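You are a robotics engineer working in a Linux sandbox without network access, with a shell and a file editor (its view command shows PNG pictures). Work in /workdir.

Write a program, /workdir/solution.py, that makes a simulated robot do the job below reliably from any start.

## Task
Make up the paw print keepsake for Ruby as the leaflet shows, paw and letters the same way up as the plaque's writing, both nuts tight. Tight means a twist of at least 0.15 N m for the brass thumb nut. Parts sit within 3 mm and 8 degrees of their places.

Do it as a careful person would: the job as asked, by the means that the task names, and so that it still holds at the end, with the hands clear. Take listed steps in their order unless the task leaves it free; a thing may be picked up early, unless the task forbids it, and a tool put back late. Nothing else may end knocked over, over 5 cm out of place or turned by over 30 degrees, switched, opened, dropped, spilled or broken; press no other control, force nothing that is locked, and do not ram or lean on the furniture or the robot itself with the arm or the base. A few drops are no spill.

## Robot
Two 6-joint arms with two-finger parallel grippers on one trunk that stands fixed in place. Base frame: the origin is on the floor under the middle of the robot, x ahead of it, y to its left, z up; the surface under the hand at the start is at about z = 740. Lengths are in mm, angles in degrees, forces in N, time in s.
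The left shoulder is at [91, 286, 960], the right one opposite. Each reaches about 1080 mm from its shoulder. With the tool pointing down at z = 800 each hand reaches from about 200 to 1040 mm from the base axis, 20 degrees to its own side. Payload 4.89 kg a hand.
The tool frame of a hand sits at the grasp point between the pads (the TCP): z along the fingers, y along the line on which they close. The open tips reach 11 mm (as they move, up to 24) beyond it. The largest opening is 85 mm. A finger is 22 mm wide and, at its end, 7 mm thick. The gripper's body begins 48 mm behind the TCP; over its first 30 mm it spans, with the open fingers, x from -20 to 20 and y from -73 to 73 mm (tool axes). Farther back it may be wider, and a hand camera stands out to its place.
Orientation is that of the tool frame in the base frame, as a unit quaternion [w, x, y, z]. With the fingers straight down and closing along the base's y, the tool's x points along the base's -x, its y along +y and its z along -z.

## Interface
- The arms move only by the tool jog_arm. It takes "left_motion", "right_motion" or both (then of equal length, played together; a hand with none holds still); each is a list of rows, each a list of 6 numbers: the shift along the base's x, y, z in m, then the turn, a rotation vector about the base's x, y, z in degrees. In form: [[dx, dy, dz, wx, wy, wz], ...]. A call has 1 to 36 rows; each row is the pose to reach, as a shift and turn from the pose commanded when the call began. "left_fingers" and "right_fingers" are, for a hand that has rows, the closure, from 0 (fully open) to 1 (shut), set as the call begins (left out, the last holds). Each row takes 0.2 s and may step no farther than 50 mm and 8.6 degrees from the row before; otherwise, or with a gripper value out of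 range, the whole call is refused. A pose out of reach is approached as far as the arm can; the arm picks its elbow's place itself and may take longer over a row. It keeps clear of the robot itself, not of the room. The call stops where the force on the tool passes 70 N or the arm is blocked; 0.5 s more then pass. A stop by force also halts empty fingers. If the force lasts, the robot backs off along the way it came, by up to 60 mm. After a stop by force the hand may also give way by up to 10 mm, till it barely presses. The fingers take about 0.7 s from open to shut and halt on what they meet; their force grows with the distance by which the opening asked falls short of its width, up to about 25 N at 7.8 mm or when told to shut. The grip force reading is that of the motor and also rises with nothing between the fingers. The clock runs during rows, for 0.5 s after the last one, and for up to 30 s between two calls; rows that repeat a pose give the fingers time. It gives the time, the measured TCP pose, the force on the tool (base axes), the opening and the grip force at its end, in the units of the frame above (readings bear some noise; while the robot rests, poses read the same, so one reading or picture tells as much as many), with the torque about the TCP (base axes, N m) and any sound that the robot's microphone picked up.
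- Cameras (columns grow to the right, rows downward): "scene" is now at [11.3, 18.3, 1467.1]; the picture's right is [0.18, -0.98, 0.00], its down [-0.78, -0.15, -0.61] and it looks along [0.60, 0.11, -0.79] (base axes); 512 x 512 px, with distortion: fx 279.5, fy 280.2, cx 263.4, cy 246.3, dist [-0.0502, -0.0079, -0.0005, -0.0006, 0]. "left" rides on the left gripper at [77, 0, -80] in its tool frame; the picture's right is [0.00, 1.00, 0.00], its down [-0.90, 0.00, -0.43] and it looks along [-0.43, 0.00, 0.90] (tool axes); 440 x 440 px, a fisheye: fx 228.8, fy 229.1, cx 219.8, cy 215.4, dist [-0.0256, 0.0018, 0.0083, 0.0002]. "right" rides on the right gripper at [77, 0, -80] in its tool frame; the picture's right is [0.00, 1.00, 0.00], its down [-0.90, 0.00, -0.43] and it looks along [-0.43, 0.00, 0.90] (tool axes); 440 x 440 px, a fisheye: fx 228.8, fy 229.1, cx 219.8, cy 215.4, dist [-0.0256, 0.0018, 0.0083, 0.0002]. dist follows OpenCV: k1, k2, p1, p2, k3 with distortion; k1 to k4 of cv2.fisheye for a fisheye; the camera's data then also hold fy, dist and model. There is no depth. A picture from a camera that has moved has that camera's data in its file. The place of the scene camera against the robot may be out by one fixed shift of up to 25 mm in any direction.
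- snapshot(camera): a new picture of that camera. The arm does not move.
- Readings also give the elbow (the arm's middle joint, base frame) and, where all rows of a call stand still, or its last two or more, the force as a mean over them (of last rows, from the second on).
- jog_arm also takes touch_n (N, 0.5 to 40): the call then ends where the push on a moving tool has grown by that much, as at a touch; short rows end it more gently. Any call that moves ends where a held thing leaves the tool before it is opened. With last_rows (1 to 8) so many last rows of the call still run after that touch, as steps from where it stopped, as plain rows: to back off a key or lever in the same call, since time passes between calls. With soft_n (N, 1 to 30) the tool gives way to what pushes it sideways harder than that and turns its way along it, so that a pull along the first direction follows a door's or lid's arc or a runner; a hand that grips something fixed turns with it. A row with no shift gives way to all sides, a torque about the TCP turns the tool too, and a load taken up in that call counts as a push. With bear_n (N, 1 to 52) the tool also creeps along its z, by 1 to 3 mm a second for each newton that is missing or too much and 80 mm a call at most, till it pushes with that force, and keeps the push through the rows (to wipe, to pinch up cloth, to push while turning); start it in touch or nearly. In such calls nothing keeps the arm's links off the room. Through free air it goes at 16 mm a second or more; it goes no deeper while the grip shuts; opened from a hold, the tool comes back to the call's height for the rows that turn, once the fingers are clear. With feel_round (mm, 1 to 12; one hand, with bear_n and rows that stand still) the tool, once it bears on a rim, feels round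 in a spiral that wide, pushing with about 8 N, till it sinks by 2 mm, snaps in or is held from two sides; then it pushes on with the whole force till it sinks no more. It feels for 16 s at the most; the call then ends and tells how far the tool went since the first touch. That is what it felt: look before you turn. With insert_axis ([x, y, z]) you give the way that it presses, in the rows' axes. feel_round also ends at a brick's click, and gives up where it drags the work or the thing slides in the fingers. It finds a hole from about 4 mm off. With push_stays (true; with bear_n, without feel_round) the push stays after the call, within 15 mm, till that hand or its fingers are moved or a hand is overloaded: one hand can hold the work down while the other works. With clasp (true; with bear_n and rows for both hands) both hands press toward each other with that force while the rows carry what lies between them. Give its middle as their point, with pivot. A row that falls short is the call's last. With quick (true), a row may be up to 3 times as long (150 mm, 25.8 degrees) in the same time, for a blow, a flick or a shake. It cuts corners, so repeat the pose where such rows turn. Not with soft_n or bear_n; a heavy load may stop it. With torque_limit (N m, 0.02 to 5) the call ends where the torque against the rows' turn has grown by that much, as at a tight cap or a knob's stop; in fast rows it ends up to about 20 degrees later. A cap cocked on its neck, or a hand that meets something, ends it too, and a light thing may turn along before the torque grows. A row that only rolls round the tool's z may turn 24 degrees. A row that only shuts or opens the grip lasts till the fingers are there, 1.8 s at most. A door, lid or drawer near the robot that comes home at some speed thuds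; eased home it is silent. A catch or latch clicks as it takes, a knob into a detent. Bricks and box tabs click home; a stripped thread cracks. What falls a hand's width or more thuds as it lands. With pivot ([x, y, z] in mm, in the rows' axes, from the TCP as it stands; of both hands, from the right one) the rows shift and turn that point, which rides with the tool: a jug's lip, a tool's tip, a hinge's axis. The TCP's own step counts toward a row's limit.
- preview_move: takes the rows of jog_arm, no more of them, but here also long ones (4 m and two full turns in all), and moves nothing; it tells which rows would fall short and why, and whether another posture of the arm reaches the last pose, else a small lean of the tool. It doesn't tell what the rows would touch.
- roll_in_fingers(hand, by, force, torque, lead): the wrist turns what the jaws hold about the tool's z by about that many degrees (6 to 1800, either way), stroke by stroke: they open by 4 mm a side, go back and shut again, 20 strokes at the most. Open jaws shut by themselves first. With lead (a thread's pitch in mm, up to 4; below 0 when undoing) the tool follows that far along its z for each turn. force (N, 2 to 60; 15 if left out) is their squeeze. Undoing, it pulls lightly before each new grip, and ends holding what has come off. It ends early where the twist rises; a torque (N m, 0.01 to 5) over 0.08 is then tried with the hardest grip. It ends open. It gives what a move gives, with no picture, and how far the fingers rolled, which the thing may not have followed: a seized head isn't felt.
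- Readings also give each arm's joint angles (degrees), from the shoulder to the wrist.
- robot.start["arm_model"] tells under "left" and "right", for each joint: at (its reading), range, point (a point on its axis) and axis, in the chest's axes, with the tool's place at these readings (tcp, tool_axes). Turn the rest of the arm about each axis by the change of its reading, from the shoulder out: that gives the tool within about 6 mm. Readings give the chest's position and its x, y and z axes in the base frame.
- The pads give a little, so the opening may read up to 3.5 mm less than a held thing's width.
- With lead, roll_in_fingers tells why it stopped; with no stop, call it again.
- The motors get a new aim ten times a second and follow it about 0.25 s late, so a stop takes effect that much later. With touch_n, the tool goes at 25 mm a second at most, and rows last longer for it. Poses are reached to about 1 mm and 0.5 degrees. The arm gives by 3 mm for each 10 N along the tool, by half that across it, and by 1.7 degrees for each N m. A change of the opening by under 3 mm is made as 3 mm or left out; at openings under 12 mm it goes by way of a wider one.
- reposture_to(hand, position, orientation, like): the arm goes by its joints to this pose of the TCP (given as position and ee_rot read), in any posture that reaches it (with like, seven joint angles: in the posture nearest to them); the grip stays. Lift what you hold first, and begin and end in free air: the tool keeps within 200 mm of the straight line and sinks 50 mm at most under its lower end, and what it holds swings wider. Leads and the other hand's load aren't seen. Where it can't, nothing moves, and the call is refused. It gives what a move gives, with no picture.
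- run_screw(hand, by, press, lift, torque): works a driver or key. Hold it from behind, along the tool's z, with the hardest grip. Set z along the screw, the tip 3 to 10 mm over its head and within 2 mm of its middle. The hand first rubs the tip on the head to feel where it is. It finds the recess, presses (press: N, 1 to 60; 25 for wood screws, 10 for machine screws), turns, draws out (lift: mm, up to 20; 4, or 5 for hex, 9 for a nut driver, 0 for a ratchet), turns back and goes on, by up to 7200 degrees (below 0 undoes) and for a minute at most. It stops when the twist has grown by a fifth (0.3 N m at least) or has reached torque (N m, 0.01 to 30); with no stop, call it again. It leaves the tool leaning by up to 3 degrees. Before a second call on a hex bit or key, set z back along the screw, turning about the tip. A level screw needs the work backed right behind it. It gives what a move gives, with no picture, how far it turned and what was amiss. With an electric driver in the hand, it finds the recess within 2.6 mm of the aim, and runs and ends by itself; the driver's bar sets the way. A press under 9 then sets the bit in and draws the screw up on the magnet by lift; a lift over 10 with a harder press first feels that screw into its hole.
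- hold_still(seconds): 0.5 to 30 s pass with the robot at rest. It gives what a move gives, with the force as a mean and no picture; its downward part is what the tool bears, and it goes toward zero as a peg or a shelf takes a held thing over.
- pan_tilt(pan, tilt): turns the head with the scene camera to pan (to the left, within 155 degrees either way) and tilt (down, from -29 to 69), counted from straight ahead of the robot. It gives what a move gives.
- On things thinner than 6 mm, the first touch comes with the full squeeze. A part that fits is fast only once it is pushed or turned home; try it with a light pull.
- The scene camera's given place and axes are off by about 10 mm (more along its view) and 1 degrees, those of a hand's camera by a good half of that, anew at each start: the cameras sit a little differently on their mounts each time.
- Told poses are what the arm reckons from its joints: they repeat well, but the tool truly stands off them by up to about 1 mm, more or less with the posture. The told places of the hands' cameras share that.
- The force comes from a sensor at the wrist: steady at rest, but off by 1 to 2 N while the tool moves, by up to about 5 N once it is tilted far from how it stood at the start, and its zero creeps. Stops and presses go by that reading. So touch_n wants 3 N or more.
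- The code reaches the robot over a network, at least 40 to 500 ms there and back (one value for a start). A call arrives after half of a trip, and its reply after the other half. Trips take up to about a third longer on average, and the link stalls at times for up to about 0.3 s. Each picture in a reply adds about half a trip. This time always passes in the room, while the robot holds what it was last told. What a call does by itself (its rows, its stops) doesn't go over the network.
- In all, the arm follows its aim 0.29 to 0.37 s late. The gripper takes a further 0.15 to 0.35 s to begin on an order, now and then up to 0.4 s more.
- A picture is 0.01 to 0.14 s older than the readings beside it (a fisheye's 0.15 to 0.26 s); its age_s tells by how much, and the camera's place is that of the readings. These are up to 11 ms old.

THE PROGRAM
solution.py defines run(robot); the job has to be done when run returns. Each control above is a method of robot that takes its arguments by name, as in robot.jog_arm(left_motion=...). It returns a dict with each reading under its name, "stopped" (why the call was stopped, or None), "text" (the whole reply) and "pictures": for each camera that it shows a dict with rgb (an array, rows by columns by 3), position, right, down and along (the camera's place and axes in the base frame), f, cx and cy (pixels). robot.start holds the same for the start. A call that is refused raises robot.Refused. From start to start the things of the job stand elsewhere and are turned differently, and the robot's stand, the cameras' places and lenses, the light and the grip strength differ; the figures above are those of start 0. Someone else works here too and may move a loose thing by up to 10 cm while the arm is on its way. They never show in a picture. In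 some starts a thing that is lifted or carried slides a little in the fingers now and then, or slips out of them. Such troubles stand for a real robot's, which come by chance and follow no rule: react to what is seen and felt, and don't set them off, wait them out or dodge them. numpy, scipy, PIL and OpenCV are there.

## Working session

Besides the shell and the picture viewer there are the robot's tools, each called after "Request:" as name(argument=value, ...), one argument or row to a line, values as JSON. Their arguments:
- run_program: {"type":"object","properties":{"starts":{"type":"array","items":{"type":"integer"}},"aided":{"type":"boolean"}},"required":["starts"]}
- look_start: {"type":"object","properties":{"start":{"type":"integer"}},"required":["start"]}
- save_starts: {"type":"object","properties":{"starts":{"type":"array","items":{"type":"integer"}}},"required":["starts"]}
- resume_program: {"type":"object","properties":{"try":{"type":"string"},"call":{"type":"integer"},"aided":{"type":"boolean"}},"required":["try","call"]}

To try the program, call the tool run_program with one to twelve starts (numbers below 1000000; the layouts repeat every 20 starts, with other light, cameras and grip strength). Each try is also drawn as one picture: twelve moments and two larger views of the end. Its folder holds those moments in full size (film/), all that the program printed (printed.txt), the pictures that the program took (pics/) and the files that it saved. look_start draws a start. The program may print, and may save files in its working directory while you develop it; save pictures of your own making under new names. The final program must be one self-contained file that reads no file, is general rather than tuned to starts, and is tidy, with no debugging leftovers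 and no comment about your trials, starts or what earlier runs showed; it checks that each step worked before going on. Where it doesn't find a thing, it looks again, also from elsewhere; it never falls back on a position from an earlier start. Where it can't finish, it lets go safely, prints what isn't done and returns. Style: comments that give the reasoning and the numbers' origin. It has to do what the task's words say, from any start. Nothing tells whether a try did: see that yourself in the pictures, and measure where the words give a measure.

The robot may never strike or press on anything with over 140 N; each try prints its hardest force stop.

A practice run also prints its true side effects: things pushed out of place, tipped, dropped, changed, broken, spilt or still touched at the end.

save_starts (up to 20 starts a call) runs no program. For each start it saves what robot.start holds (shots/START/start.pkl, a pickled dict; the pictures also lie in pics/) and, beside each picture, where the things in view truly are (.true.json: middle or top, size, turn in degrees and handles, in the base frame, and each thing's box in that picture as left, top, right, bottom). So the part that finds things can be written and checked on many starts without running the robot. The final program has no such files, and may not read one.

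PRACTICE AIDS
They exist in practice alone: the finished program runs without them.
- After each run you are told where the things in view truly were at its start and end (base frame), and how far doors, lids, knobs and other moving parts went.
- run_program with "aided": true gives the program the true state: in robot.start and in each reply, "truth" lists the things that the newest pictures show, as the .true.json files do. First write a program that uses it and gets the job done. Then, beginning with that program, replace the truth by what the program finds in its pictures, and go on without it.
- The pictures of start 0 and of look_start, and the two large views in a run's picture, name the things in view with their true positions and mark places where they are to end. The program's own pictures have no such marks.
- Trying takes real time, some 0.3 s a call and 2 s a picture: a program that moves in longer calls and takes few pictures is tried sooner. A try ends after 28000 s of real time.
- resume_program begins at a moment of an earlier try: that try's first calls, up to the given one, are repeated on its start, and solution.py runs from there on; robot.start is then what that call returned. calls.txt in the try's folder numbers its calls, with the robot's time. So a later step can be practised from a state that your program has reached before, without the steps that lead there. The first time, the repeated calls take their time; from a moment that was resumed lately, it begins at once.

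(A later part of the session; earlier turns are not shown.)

```bash
cd /workdir; wc -l src/*; cat dev/build.sh; cat src/60_job.py
```

```text
   79 src/10_geometry.py
  250 src/20_view.py
  136 src/30_plaque.py
  372 src/40_parts.py
  175 src/50_hand.py
  480 src/60_job.py
 1492 total
#!/bin/bash
cd /workdir
if [ "$1" = final ]; then cat src/*.py | grep -v '# dev$' > solution.py; else cat src/*.py dev/hooks.py "$@" > solution.py; fi
python3 -c "import ast;ast.parse(open('solution.py').read())"


# ---------------------------------------------------------------------------
# The job
# ---------------------------------------------------------------------------

CARRY = STUD_HEIGHT + 8  # a carried part's foot above the plaque: just over studs and nuts
TIGHT = 0.18  # N m: the 0.15 asked for, and three times the sensor's noise
TRIES = 16  # standing up a part that lies on its head takes five


class Job:
    def __init__(self, robot):
        self.robot = robot
        self.left, self.right = Hand(robot, "left"), Hand(robot, "right")
        self.plaque = self.work_spot = None
        self.trays = {}  # the corners of each hand's tray
        self.seated = []  # each part that is in its seat, with its pose in the plaque's frame
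        self.home = None  # where the part in hand is to be set down if it can't be seated
        self.left_at = None  # where a part has just left the hand
        self.turned = False  # whether the last toppled part was only turned round
        self.attempt = self.crowded = 0  # tries at this step; grips in a row that found no room

    def run(self):
        """The leaflet's steps in its order. The left tray has the paw and the letters."""
        self.insist(self.left, self.survey)
        self.insist(self.left, self.bring_plaque)
        for part in [Paw()] + [Block(letter) for letter in "RUBY"]:
            self.insist(self.left, self.install, part, POCKET_X[part.key])
        self.park(self.left)
        self.insist(self.right, self.calibrate)
        for part, x in [(Spacer(), x) for x in STUD_X] + [(Pane(), 0.0)] + [(Nut(), x) for x in STUD_X]:
            self.insist(self.right, self.install, part, x)
        self.insist(self.right, self.tighten, self.left)
        self.insist(self.left, self.tighten, self.right)

    def insist(self, hand, step, *details):
        """Do a step; after a trouble, let go and begin it anew."""
        for self.attempt in range(TRIES):
            try:
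                return step(hand, *details)
            except Trouble as trouble:
                print(f"Try {self.attempt + 1} of {TRIES}: {trouble}.")
                self.let_go(self.left)
                self.let_go(self.right)
        raise Trouble(f"{TRIES} tries at one step failed")

    def park(self, hand):
        """Out of the head camera's view and the other hand's way."""
        hand.rise(CLEAR_Z + 40)
        hand.go(pose(450, 560 * hand.out, 1020))

    # -- The table ----------------------------------------------------------

    def survey(self, hand):
        """Find the plaque and the trays with the head camera."""
        self.park(self.left)
        self.park(self.right)
        for pan, tilt in np.roll([(5, 42), (20, 48), (-10, 48), (5, 32), (5, 55)], -self.attempt, 0).tolist():
            self.robot.pan_tilt(pan=pan, tilt=tilt)
            view = View(self.robot.snapshot(camera="scene")["pictures"]["scene"])
            self.plaque, (trays, table) = spot_plaque(view, (750, 0), (450, 750)), spot_trays(view)
            if self.plaque is not None and len(trays) == 2:
                break
        else:
            raise Trouble("the plaque and its two trays are not to be seen")
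        # The head camera may be out by several cm; the plaque, seen by hand, tells by how much.
        rough = self.plaque
        self.find_plaque(hand)
        shift = self.plaque[:3] - rough[:3]
        self.trays = {self.left: trays[0] + shift, self.right: trays[1] + shift}
        # The work spot is between the trays' fronts, and so near the robot's middle that each
        # hand reaches the far stud with 80 mm to spare. The plaque needs 143 mm to turn in.
        y = np.clip(np.mean([tray[:, 1].mean() for tray in self.trays.values()]), -70, 70)
        tray_front = min(tray[:, 0].min() for tray in self.trays.values())
        table_front = np.percentile((table + shift)[np.abs(table[:, 1] - y) < 150, 0], 1)
        self.work_spot = pose(max(tray_front - 160, table_front + 70), y, PLAQUE_Z, -90)
        dbg('survey', rough, self.plaque, self.work_spot, tray_front, table_front)  # dev

    # -- The plaque ---------------------------------------------------------

    def on_plaque(self, x, z, yaw=0.0):
        return compose(self.plaque, pose(x, 0, z, yaw))

    def find_plaque(self, hand):
        """Look for the plaque from high up, round where it last was."""
        for dx, dy, z in ((0, 0, 930), (-80, 0, 1000), (0, 120, 1000), (0, -120, 1000)):
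            hand.travel(hand.within_reach(pose(self.plaque[0] + 20 + dx, self.plaque[1] + dy, z)))
            view = hand.look()
            at = spot_plaque(view, view.eye, (320, 320))
            if at is not None:
                at, share = fit([view], plaque_outline, at, (0, 1, 2, 3), (12, 6, 3, 1.5))
                dbg('find_plaque', at, share)  # dev
                at = way_up(view, at) if share > 0.4 else None
            if at is not None:
                self.plaque = pose(*at[:2], PLAQUE_Z, wrap(at[3]))
                return
        raise Trouble("the plaque is not to be seen")

    def calibrate(self, hand):
        """Fix the hand camera's true mount and the plaque's pose, both to about 0.2 mm."""
        self.find_plaque(hand)
        views = []
        for dx, yaw, lean in ((-20, -hand.yaw, 0), (-20, 0, 0), (-40, 0, 20), (-20, hand.yaw, 0)):
            hand.travel(hand.within_reach(pose(self.plaque[0] + dx, self.plaque[1], 860, yaw, lean)))
            views.append(hand.look())
        mount, at, share = calibrate(views, self.plaque, plaque_shape(self.seated))
        dbg('calibrate', mount, at, share)  # dev
        if share < 0.6:
            raise Trouble("the views of the plaque disagree")
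        hand.mount, self.plaque = mount, raised(at, PLAQUE_Z - at[2])
        hand.add_lift(PLAQUE_Z - at[2])

    def track_plaque(self, view, in_the_way):
        """Bring the plaque's pose up to date; False if it is no longer there. The parts
        that may hide some of it come as pairs with their poses."""
        shape = plaque_shape(self.seated, [(part, compose(inverse(self.plaque), at)) for part, at in in_the_way])
        at, share = fit_long(view, shape, self.plaque, (0, 1, 3), (6, 3, 1.5))
        dbg('track', (at - self.plaque)[[0, 1, 3]], share)  # dev
        if share < 0.5:
            return False
        self.plaque = at
        return True

    def come_over(self, hand, goal, clear=CLEAR_Z, step=40.0):
        """Go to goal(), a pose that depends on the plaque's, and look. If someone has
        moved the plaque, find it again and follow it."""
        for _ in range(3):
            hand.travel(goal(), clear, step)
            view = hand.look()
            if self.track_plaque(view, [(hand.part, compose(view.hand, hand.held))] if hand.holds else []):
                return view
            self.find_plaque(hand)
        raise Trouble("the plaque is not where it was seen")

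    def at_work_spot(self):
        return apart(self.plaque, self.work_spot) < 30 and abs(wrap(self.plaque[3] - self.work_spot[3])) < 10

    def bring_plaque(self, hand):
        """Slide the plaque to the work spot, where both hands reach all of it. It is too
        wide for the jaws, so they pinch the wall between a letter's pocket and its edge."""
        self.calibrate(hand)
        if self.at_work_spot():
            return
        wall, middle = PLAQUE_HALF[1] - SQUARE_HALF, (PLAQUE_HALF[1] + SQUARE_HALF) / 2
        depth = tip_reach(wall) - 4  # the TCP above the plaque, with the tips 4 mm in
        grips = [pose(POCKET_X[c], middle * side, depth, yaw) for c in "RUBY" for side in (1, -1) for yaw in (0, 180)]
        grips = [g for g in grips if abs(compose(self.plaque, g)[3]) < 135]
        grips.sort(key=lambda g: abs(compose(self.plaque, g)[3] - compose(self.work_spot, g)[3]) + abs(g[0]))
        grip = next((g for g in grips if hand.reaches(raised(compose(self.plaque, g), 50))), None)
        if grip is None:
            raise Trouble("the plaque is out of reach")
        hand.set_gap(wall + 10)
        self.come_over(hand, lambda: raised(compose(self.plaque, grip), 50))
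        start = compose(self.plaque, grip)
        hand.move(raised(start, 10), 20)
        if hand.lower(start[2]) > 1.5:
            raise Trouble("the fingers did not get into the plaque's pocket")
        hand.set_gap(0)
        if abs(hand.gap - wall + 1) > 3:
            raise Trouble("the fingers missed the plaque's wall")
        # First straight out from between the trays, then round.
        pulled = start + pose(self.work_spot[0] - self.plaque[0], 0, 0)
        self.plaque = self.work_spot.copy()
        hand.move(pulled, 20)
        hand.move(compose(self.work_spot, grip), 20)
        self.let_go(hand)
        self.calibrate(hand)
        if not self.at_work_spot():
            raise Trouble("the plaque is not at the work spot")

    # -- Taking a part ------------------------------------------------------

    def loose(self, view, part):
        """Sightings of a kind of part, in the tray, on the table or on the plaque, but
        for those of what is in its seat."""
        def unseated(at):
            ray = unit(at[:3] - view.eye)
            return all(np.linalg.norm(np.cross(ray, to_base(self.plaque, seat[:3]) - view.eye)) > other.width / 2 + 2
                       for other, seat in self.seated if other.key != "pane")

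        for base, height in [(TABLE_Z, h) for h in part.floors] + [(PLAQUE_Z, h) for h in part.perches]:
            found = [at for at in part.sightings(view, view.eye, 220, base + height) if unseated(at)
                     and np.all(np.abs(to_own(self.plaque, at[:3])[:2]) < PLAQUE_HALF) == (base == PLAQUE_Z)]
            if found:
                break
        return found

    def find(self, hand, part):
        """A loose part, upright or toppled, and its rough pose. The hand looks where one has
        just left it, then over its tray, then between there and the plaque, then all round."""
        tray = self.trays[hand].mean(0)
        places = [tray, (tray + self.plaque[:3]) / 2, self.plaque[:3], self.lay_by(hand, part)[:3]]
        places += [tray + d for d in ((-130, 0, 0), (0, -130, 0), (0, 130, 0), (100, 0, 0))]
        left_at, self.left_at = self.left_at, None
        for place in places if left_at is None else [left_at] + places:
            place = place + ((0, 0, 0), (-35, 20, 0), (10, -25, 0))[self.attempt % 3]  # lamps glare elsewhere
            # The camera stands 77 mm behind the TCP and sees a little more ahead than behind.
            hand.travel(hand.within_reach(pose(place[0], place[1] - 55 * hand.out, 915, hand.yaw)))
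            if hand.gap < 80:
                hand.set_gap(85)
            view, toppled = hand.look(), part.toppled()
            found = [(part, at) for at in self.loose(view, part)]
            if toppled and (left_at is not None or not found):
                found += [(toppled, at) for at in self.loose(view, toppled) if all(apart(at, f[1]) > 15 for f in found)]
            dbg('find', part.key, [(type(k).__name__, f[:4]) for k, f in found])  # dev
            if found:
                return found[self.attempt % len(found)] if left_at is None else min(found, key=lambda f: apart(f[1], left_at))
        raise Trouble(f"the {part.name} is not to be seen")

    def lay_by(self, hand, part):
        """A small part's pose on the bare table beyond the plaque's end, where the fingers have
        room all round. Each try has its own spot, as its twin may still lie on the last one."""
        return self.work_spot + pose(0, (240 + 45 * (self.attempt % 3)) * hand.out, TABLE_Z + part.height - PLAQUE_Z)

    def grip_on(self, part, at, yaw, lean=0.0, aside=0.0):
        """The hand's pose that takes a part. A leaning finger's corner is its lowest point."""
        foot = to_base(at, [0, 0, -part.height / 2]) - [0, 0, part.height / 2]  # were it level
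        tips = to_base(pose(*foot, yaw), [-aside, 0, part.grip_z + 11 * np.sin(np.radians(lean))])
        return compose(pose(*tips, yaw, lean), pose(0, 0, tip_reach(part.width)))

    def choose_grip(self, hand, part, at):
        """A yaw, a lean and an aside with which the hand reaches the part. On a tilted part
        the jaws close along a level line. Where they found no room, they try the next way."""
        turns = sorted(part.turns, key=lambda turn: round(5 * abs(axes(compose(at, pose(0, 0, 0, turn)))[2, 1])))
        ways = [(yaw, aside) for aside, turn in np.roll(list(product(part.asides, turns)), -self.crowded, 0)
                for yaw in sorted(wrap(at[3] + turn + np.array([0, 180])), key=lambda yaw: abs(yaw - hand.yaw))]
        # With room to spare if can be, so that the arm is not at full stretch.
        for spare, lean, (yaw, aside) in product((8, 0), (0, 12, 24), ways):
            if abs(yaw) < 135 and hand.reaches(self.grip_on(part, at, yaw, lean, aside) + pose(spare, 0, 45)):
                return yaw, lean, aside
        raise Trouble(f"the {part.name} is out of reach")

    def take(self, hand, part, grip):
        """Feel down to the pose `grip` and shut the fingers on the part."""
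        hand.set_gap(part.width + 12)
        hand.travel(raised(grip, 35))
        self.crowded += 1
        if hand.lower(grip[2]) > 1.5:
            raise Trouble(f"the fingers met something beside the {part.name}")
        hand.set_gap(0)
        hand.part = part
        if not hand.holds:
            raise Trouble(f"the fingers missed the {part.name}")
        self.crowded = 0

    def pick(self, hand, wanted):
        """Take a part, and see how it lies in the fingers."""
        part, rough = self.find(hand, wanted)
        rough = pose(*rough[:4])
        if not part.symmetry:
            rough[3] = hand.yaw
        yaw, lean, aside = self.choose_grip(hand, part, rough)
        hand.travel(hand.within_reach(pose(*to_base(pose(*rough[:3], yaw), [77, 0, 0])[:2], CLEAR_Z, yaw)))
        views = [hand.look()]
        hand.travel(raised(self.grip_on(part, rough, yaw, lean, aside), 35))
        at, share = part.locate(views + [hand.look()], rough)
        dbg('located', part.key, at, share, yaw, lean, aside)  # dev
        if share < part.fair:
            raise Trouble(f"the {part.name} is not where it was seen")
        yaw += wrap(at[3] - rough[3])
        if tilt(at) > 5:
            yaw, lean, aside = self.choose_grip(hand, part, at)
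        grip = self.grip_on(part, at, yaw, lean, aside)
        self.take(hand, part, grip)
        level = pose(*to_base(at, [0, 0, -part.height / 2]), at[3]) + pose(0, 0, part.height / 2)
        hand.held = compose(inverse(grip), level if part.symmetry else pose(*level[:3], yaw))
        if part is not wanted:
            self.home = self.upright(hand, lean)
            raise Trouble(f"the {part.name} lies on its side")
        # A nut does not show its tilt, so after a trouble it is taken only from where it was set down.
        doubtful = isinstance(part, Nut) and self.attempt > 0 and apart(at, self.home) > 20
        self.home = at if isinstance(part, Pane) else self.lay_by(hand, part)
        if abs(compose(self.home, inverse(hand.held))[3]) > 135:
            self.home[3] += 180
        # Between its neighbours on the plaque there is room for the fingers one way only.
        awkward = tilt(at) > 5 or abs(wrap(hand.held[3], 180)) > 10 or lean or aside
        if doubtful or awkward and not isinstance(part, Pane):
            raise Trouble(f"the {part.name} has to be set down for a better grip")
        view = hand.look()
        at, share = part.fit([view], compose(view.hand, hand.held))
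        dbg('gripped', (at - level)[[0, 1, 3]], share, compose(inverse(view.hand), at), hand.gap)  # dev
        if share < part.fair:
            raise Trouble(f"the {part.name} does not show in the fingers")
        hand.held = compose(inverse(view.hand), at)

    def upright(self, hand, lean):
        """Where to set down the toppled part in the hand. The wrist tips over by 60 degrees, away from
        the plaque, which brings up the wall that faces the camera; past 45 the part falls on by itself.
        If that is the wrong wall, it is first only turned round. If both are, it lies on its head."""
        view = hand.look()
        self.turned = not (self.turned or hand.part.faces_camera(view, compose(view.hand, hand.held)))
        at = compose(pose(0, 0, 0, -hand.yaw, lean if self.turned else lean - 60), hand.held)
        return pose(*self.lay_by(hand, hand.part)[:3], *at[3:]) - pose(0, 0, 8)  # the touch ends the way down

    def let_go(self, hand):
        """Leave the hand empty, open and clear. A part in it is set down at its home."""
        if hand.holds:
            back, high = compose(self.home, inverse(hand.held)), self.carrying(hand)
            with suppress(Trouble):  # even then it is set down, not dropped
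                hand.travel(raised(back, high - back[2]), high, 25)
            if hand.holds:
                hand.lower(back[2] - 1)
        if hand.part is not None:
            hand.part, self.left_at = None, hand.aim[:3]
        if hand.gap < 70:
            hand.set_gap(hand.gap + 12)
        hand.rise(CLEAR_Z)

    # -- Seating a part -----------------------------------------------------

    def placing(self, hand, x, foot):
        """The hand's pose that holds its part at that x on the plaque, the foot that far above it."""
        def turned(turn):
            return compose(self.on_plaque(x, foot + hand.part.height, turn), inverse(hand.held))

        if not hand.part.symmetry:
            return turned(180 if x < 0 else 0)  # the camera over the plaque, which it has to follow
        return min(map(turned, np.arange(0, 360, 360 if hand.part.symmetry == 360 else 180)), key=lambda p: abs(p[3] - hand.yaw))

    def carrying(self, hand):
        """The hand's height for carrying its part."""
        return self.placing(hand, 0, CARRY + hand.part.droop)[2]

    def hover(self, hand, x, foot):
        """Carry the part there, and allow for how it has slid in the fingers."""
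        part = hand.part
        for higher in (0, 12):  # its edges may happen to fall on others in one picture
            view = self.come_over(hand, lambda: self.placing(hand, x, foot + higher), self.carrying(hand), 25)
            if not hand.holds:
                raise Trouble(f"the {part.name} slipped out")
            before = compose(view.hand, hand.held)
            now = part.follow(view, before)
            dbg('hover', None if now is None else compose(inverse(before), now), hand.gap)  # dev
            if now is not None:
                break
        if now is None:
            raise Trouble(f"the {part.name} does not show in the fingers")
        if not isinstance(part, Pane):
            if apart(now, before) < part.blur and abs(now[3] - before[3]) < 1.5:
                return
            # A small part shows where it lies, but not how far off. It slides by its weight,
            # so it is taken to be where that line of sight passes below its old place.
            now[:3] = view.eye + (now[:3] - view.eye) * apart(before, view.eye) / apart(now, view.eye)
            in_grip = to_own(view.hand, now[:3])[2] + tip_reach(part.width)
            dbg('slid', now - before, in_grip)  # dev
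            if now[2] > before[2] + part.blur or in_grip < 3.5:
                raise Trouble(f"the {part.name} slid too far in the fingers")
        hand.held = compose(inverse(view.hand), now)

    def gauge_nut(self, hand, x):
        """Brass mirrors too much to show its height well, and the slanted view turns that
        into an error sideways. So the nut touches the pane beside the stud, then is seen anew."""
        beside = x - np.sign(x) * 28
        self.hover(hand, beside, CARRY)
        hand.move(self.placing(hand, beside, PANE_TOP + 6), 10)
        short = hand.lower(self.placing(hand, beside, PANE_TOP - 4)[2]) - 4
        if not -3.3 < short < 5:
            raise Trouble("the thumb nut did not meet the pane as it should")
        hand.held[2] -= short
        hand.rise(self.placing(hand, beside, CARRY)[2])
        view = hand.look()
        at, share = hand.part.fit([view], compose(view.hand, hand.held), (), (6, 3, 1.5))
        dbg('gauge', short, compose(inverse(view.hand), at) - hand.held, share)  # dev
        hand.held = compose(inverse(view.hand), at)

    def insert(self, hand, x):
        """Lower the held part into its seat; False if it stays out."""
        part = hand.part
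        self.hover(hand, x, part.entry + 8)
        hand.settle(self.placing(hand, x, part.entry + 2), to_base(hand.held, [[g, 0, -part.height] for g in part.guides]))
        z = self.placing(hand, x, part.rest)[2]
        hand.lower(z - 1)
        dbg('lowered', hand.pose - self.placing(hand, x, part.rest), hand.reading('force'))  # dev
        # A stud can catch a part twice: on its tip, and on a step 11 mm further down. The pane
        # may hang on one step and yet let the hand come down, so it is always felt home.
        for run in range(2):
            if hand.pose[2] - z > part.sink or isinstance(part, Pane) and run == 0:
                hand.feel()
                dbg('felt', hand.pose - self.placing(hand, x, part.rest), hand.reading('force'))  # dev
        return hand.pose[2] - z < part.sink

    def install(self, hand, part, x):
        """Take a part and put it in its seat, at that x on the plaque."""
        self.pick(hand, part)
        if isinstance(part, Nut):
            self.gauge_nut(hand, x)
        elif not isinstance(part, Spacer):
            self.hover(hand, x, CARRY + part.droop)
        if not any(self.insert(hand, x) for _ in range(3)):
            raise Trouble(f"the {part.name} does not go into its seat")
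        hand.part = None
        if isinstance(part, Nut):
            self.run_down(hand, part)
        hand.set_gap(part.width + 12)
        hand.rise(hand.aim[2] + 40)
        self.inspect(hand, part, pose(x, 0, (PANE_TOP if isinstance(part, Nut) else part.rest) + part.height))

    def inspect(self, hand, part, seat):
        """See that a part lies in its seat. Glare or an edge behind it may spoil a view, so there are three."""
        start, ends = hand.aim, [[g, 0, 0] for g in part.guides]
        for back in (0, 30, -30):
            hand.move(compose(start, pose(-back, 0, abs(back) / 2)))
            view = hand.look()
            if not self.track_plaque(view, [(part, compose(self.plaque, seat))]):
                view = self.come_over(hand, lambda: self.on_plaque(seat[0], 100, 180 if seat[0] < 0 else 0))
            at = part.follow(view, compose(self.plaque, seat))
            at = None if at is None else compose(inverse(self.plaque), at)
            dbg('seated', part.key, None if at is None else at - seat)  # dev
            if at is not None and np.abs(to_base(at, ends) - to_base(seat, ends)).max() < 2.5 and abs(at[3]) < 4:
                self.seated.append((part, at))
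                return
        raise Trouble(f"the {part.name} does not show in its seat")

    # -- The nuts -----------------------------------------------------------

    def run_down(self, hand, nut):
        """Spin a nut down till it bears on the pane, six turns and 6 mm away. The twist is
        kept well under the 0.17 N m at which the loose plaque would turn along."""
        # Half a turn catches the thread. Then the fingers take the flats' whole height, as from
        # higher up they would slip over the dome; two turns bring their tips to 2 mm off the pane.
        low = pose(*compose(hand.pose, hand.held)[:2], PLAQUE_Z + PANE_TOP + 4 + tip_reach(nut.width), hand.aim[3])
        hand.screw(hand.aim, 180, 0.1)
        for _ in range(6):
            hand.set_gap(nut.width + 15)
            if hand.screw(low, 720, 0.1):
                return hand.move(low)
        raise Trouble("the thumb nut does not draw tight")

    def tighten(self, hand, helper):
        """Tighten the nut on the hand's side, while the helper keeps the plaque from turning.
        Each hand first sees the plaque for itself, as the two arms' figures differ by a mm or two."""
        nut = Nut()
        self.park(helper)
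        self.come_over(hand, lambda: self.on_plaque(0, 100, hand.yaw + 90))
        at = self.on_plaque(-STUD_X[1] * hand.out, PANE_TOP + nut.height)
        self.park(hand)

        # The helper's fingers straddle the pane's other end, their tips halfway down the spacer.
        self.come_over(helper, lambda: self.on_plaque(0, 100, helper.yaw + 90))
        brace = self.on_plaque(77 * hand.out, Spacer.height / 2 + tip_reach(Pane.width), helper.yaw + 90)
        helper.set_gap(Pane.width + 16)
        helper.travel(raised(brace, 22))
        if helper.lower(brace[2]) > 1.5:
            raise Trouble("the fingers did not get round the pane")
        helper.set_gap(Pane.width + 3)

        grip = self.grip_on(nut, at, hand.yaw + 30)
        hand.set_gap(nut.width + 16)
        hand.travel(raised(grip, 35), CLEAR_Z + 40)
        now = nut.follow(hand.look(), at)
        dbg('nut', None if now is None else (now - at)[:2])  # dev
        if now is None or apart(now, at) > 2.5:
            raise Trouble("the thumb nut is not where it was seen")
        hand.move(raised(grip, 14), 20)
        if hand.lower(grip[2]) > 1.5:
            raise Trouble("the fingers did not get round the thumb nut")
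        # A nut may catch and then run on for half a turn, so one high reading proves nothing.
        # On a nut that stands, the pads ride over a corner every 30 degrees, at 0.2 to 0.3 N m.
        # It counts as tight once it has held against six corners in a row.
        corners = []
        while len(corners) < 6 or min(corners[-6:]) < TIGHT:
            if len(corners) >= 24:
                raise Trouble("the thumb nut does not hold its twist")
            corners += list(hand.twist(grip, nut.width).reshape(3, 6).max(1))
        print(f"The {hand.side} nut holds {min(corners[-6:]):.2f} N m.")
        self.let_go(hand)
        self.let_go(helper)


def run(robot):
    job = Job(robot)
    try:
        job.run()
        print("The keepsake is made up and both nuts are tight.")
    except Trouble as trouble:
        print(f"Not finished: {trouble}.")
    for hand in (job.left, job.right):
        job.let_go(hand)
        job.park(hand)
```

```bash
cd /workdir; cat src/50_hand.py; cat src/10_geometry.py
```

```text
# ---------------------------------------------------------------------------
# A hand
# ---------------------------------------------------------------------------

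CLEAR_Z = 830.0  # a TCP this high passes over the studs (793) and the nuts on them


class Hand:
    """One arm with its gripper and camera. Its poses are in the frame of the
    camera's told places, so that what it sees and where it goes share one error."""

    def __init__(self, robot, side):
        self.robot, self.side, self.reply = robot, side, robot.start
        self.out = 1 if side == "left" else -1  # the sign of y on its own side
        self.yaw = -90.0 * self.out  # its working yaw keeps the camera off the other hand
        self.mount, self.lift = np.zeros(6), 0.0
        self.bias = np.zeros(3)  # the position reading less the place that the camera tells
        self.aim = self.look().hand  # the commanded pose, from which a call's rows count
        self.part = self.held = None  # what it carries, and that part's pose in the hand's frame
        self.dither = np.random.default_rng(0)

    def reading(self, name):
        return self.reply[f"{self.side}_{name}"]

    @property
    def gap(self):
        return self.reading("finger_gap")

    @property
    def pose(self):
        w, x, y, z = self.reading("ee_rot")
        at = pose_from(self.reading("position") - self.bias, Rotation.from_quat([x, y, z, w]).as_matrix() @ FLIP)
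        joints = self.reading("joint angles")
        wound = self.out * (joints[6] - joints[0])  # the rough yaw, with its whole turns; the arms are mirror images
        at[3] = wound + wrap(at[3] - wound)
        return at

    @property
    def holds(self):
        return self.part is not None and -self.part.give < self.gap - self.part.width < 1.5

    def look(self):
        view = View(self.robot.snapshot(camera=self.side)["pictures"][self.side], self.mount, self.gap, self.lift)
        self.bias = self.reading("position") - view.hand[:3]
        return view

    def add_lift(self, dz):
        """From now on, count this hand's heights as that much higher."""
        self.lift += dz
        self.bias[2] -= dz
        self.aim = raised(self.aim, dz)

    def motion(self, poses):
        turns = [Rotation.from_matrix(axes(p) @ axes(self.aim).T).as_rotvec(degrees=True) for p in poses]
        return {f"{self.side}_motion": [[float(v) for v in (*(p[:3] - self.aim[:3]) / 1000, *turn)]
                                        for p, turn in zip(poses, turns)]}

    def reaches(self, target):
        poses = [self.aim + share * (target - self.aim) for share in (0.25, 0.5, 0.75, 1)]
        return "every row is in reach" in self.robot.preview_move(**self.motion(poses))["text"]

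    def within_reach(self, target):
        """The pose, drawn in to where an upright tool reaches: 890 mm from the arm's first axis."""
        root = np.array([60.0, 420.0 * self.out])
        return pose(*(root + (target[:2] - root) * min(1, 890 / apart(target, root))), *target[2:])

    def play(self, poses, **options):
        """Run through poses, 0.2 s each. Gives why the call stopped, or None."""
        self.reply = self.robot.jog_arm(**self.motion(poses), **options)
        self.aim, stopped = poses[-1].copy(), self.reply["stopped"]
        if not stopped and self.off_aim(8, 4):
            dbg('short', self.side, len(poses), 'aim', self.aim, 'pose', self.pose, self.reading('joint angles'), self.reply['text'][:300].replace(chr(10), '|'))  # dev
            stopped = "kept short of its aim"
        if stopped:
            self.aim = self.pose
        return stopped

    def off_aim(self, mm, degrees):
        return np.any(np.abs(self.pose - self.aim) > [mm] * 3 + [degrees] * 3)

    def go(self, target, step=40.0, **options):
        """Move straight to a pose, by `step` mm or 7 degrees a row at the most, easing
        in and out. Yaw runs through 0, never round the back, where the wrist ends.
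        Gives why it stopped short, or None."""
        start, way = self.aim, target - self.aim
        count = int(np.ceil(max(np.linalg.norm(way[:3]) / step, np.linalg.norm(way[3:]) / 7, 0.01)))
        pace = np.ones(1) if count == 1 else np.r_[0.4, np.ones(count - 1), 0.6, 0.25]
        # The arm lags by 0.4 s and a picture by 0.3 s more: two rows at rest see to both.
        poses = [start + share * way for share in np.cumsum(pace) / pace.sum()] + [target] * 2
        for i in range(0, len(poses), 24):  # 24 rows stay under half a turn
            stopped = self.play(poses[i:i + 24], **options)
            if stopped:
                return stopped
        return None

    def move(self, target, step=40.0):
        """Go through free air. An error over the joints' own is left from a stop under load: make it good."""
        self.check(self.go(target, step))
        if self.off_aim(1.6, 0.7):
            dbg('resync', self.pose - self.aim)  # dev
            self.aim = self.pose
            self.check(self.go(target, step))

    def check(self, stopped):
        if stopped:
            raise Trouble(f"the {self.side} hand was {stopped}")

    def rise(self, z):
        """Go straight up to a height. Gives why it stopped short, or None."""
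        return self.go(pose(*self.aim[:2], z, *self.aim[3:]), 15) if self.aim[2] < z - 1 else None

    def travel(self, target, clear=CLEAR_Z, step=40.0):
        """Go up to the height `clear`, across, and down to the target."""
        if apart(self.aim, target) > 10 or np.abs(self.aim - target)[3:].max() > 5:
            self.check(self.rise(clear))
            self.move(raised(target, max(clear - target[2], 0)), step)
        if np.abs(self.aim - target).max() > 0.01:
            self.move(target, 20)

    def lower(self, z):
        """Feel straight down toward a height, and tell how far above it the hand ends. The
        force reading jumps by a few N on the way, so a touch counts once the hand gains no more."""
        target = pose(*self.aim[:2], z, *self.aim[3:])
        for _ in range(8):
            before = self.pose[2]
            if not self.go(target, 2.5, touch_n=5) or before - self.pose[2] < 0.7 or self.pose[2] < z + 1.5:
                break
        return self.pose[2] - z

    def feel(self):
        """Press lightly and feel round for the seat that the held part is resting beside."""
        self.play([self.aim] * 3, bear_n=6, feel_round=3, insert_axis=[0, 0, -1])
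        self.aim = self.pose

    def settle(self, target, points):
        """Come to a pose so that `points` in the hand's frame stand as exactly as can be.
        The joints move in steps of about 1 mm at the tool, so the hand takes new runs at it,
        each with a slightly other lean, till one ends near enough."""
        self.move(target, 10)
        for run in range(12):
            if np.linalg.norm((to_base(self.pose, points) - to_base(target, points))[:, :2], axis=1).max() < 0.25 + 0.03 * run:
                break
            self.aim = self.aim + 0.3 * (self.pose - self.aim)  # the true command drifts from ours
            trial = target + pose(0, 0, 0, *self.dither.uniform(-0.2, 0.2, 3))
            self.play([raised(trial, 2), trial, trial])

    def set_gap(self, gap):
        """Open or shut the fingers; 0 grips what lies between them."""
        self.play([self.aim] * 3, **{f"{self.side}_fingers": float(np.clip(1 - gap / 85, 0, 1))})

    def screw(self, start, by, torque):
        """From the pose `start`, turn a nut clockwise along its thread (M6: 1 mm a turn).
        Tells whether the twist rose to `torque`. The fingers end open."""
        self.move(start)
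        self.reply = self.robot.roll_in_fingers(hand=self.side, by=by, force=15, torque=torque, lead=1.0)
        self.aim = self.pose
        dbg('screw', by, torque, self.pose - start, self.reply['fingers rolled'], self.gap, self.reply['stopped'])  # dev
        return "rose to the torque" in (self.reply["stopped"] or "")

    def twist(self, start, width):
        """From the pose `start`, grip a nut hard and turn the hand a quarter turn clockwise.
        Gives the twist (N m) at every 5 degrees. The fingers end open."""
        self.move(start)
        zero, twists = self.reading("torque")[2], []
        self.set_gap(0)
        if abs(self.gap - width) > 3:
            raise Trouble("the fingers missed the thumb nut")
        for turn in range(5, 95, 5):
            self.check(self.play([start - pose(0, 0, 0, turn)] * 2))
            twists.append(self.reading("torque")[2] - zero)
        self.set_gap(width + 16)
        dbg('twist', np.round(np.array(twists) * 100).astype(int).tolist(), zero)  # dev
        return np.array(twists)
from contextlib import suppress
from itertools import product

import cv2
import numpy as np
from scipy import ndimage
from scipy.optimize import least_squares
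from scipy.spatial.transform import Rotation


# ---------------------------------------------------------------------------
# Poses. A pose is [x, y, z, yaw, lean, roll] in mm and degrees. A thing's own
# frame has its origin in the middle of its top face, x along its writing and z
# up. A hand's own frame has its origin at the TCP, x the way its camera looks
# and z up along the wrist; lean swings the fingertips toward that x.
# ---------------------------------------------------------------------------

FLIP = np.diag([-1.0, 1.0, -1.0])  # between the tool's axes and a hand's own


def pose(x, y, z, yaw=0.0, lean=0.0, roll=0.0):
    return np.array([x, y, z, yaw, lean, roll], float)


def axes(p):
    return Rotation.from_euler("ZYX", [p[3], -p[4], p[5]], degrees=True).as_matrix()


def pose_from(position, matrix):
    yaw, pitch, roll = Rotation.from_matrix(matrix).as_euler("ZYX", degrees=True)
    return pose(*position, yaw, -pitch, roll)


def to_base(p, points):
    return p[:3] + np.asarray(points, float) @ axes(p).T


def to_own(p, points):
    return (np.asarray(points, float) - p[:3]) @ axes(p)


def compose(a, b):
    return pose_from(to_base(a, b[:3]), axes(a) @ axes(b))


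def inverse(p):
    return pose_from(to_own(p, np.zeros(3)), axes(p).T)


def raised(p, dz):
    return p + pose(0, 0, dz)


def tilt(p):
    return np.degrees(np.arccos(min(axes(p)[2, 2], 1)))


def wrap(angle, period=360.0):
    return (angle + period / 2) % period - period / 2


def apart(a, b):
    """Level distance between two places."""
    return float(np.hypot(a[0] - b[0], a[1] - b[1]))


def unit(v):
    return v / np.maximum(np.linalg.norm(v, axis=-1, keepdims=True), 1e-9)


def tip_reach(gap):
    """How far the fingertips stand beyond the TCP. They swing on 57 mm links:
    11 mm when open and 24 mm when shut, as the robot's data say."""
    return np.sqrt(57.0 ** 2 - (gap / 2 - 6) ** 2) - 32.4


class Trouble(Exception):
    """A step did not work out; the text says which."""
```

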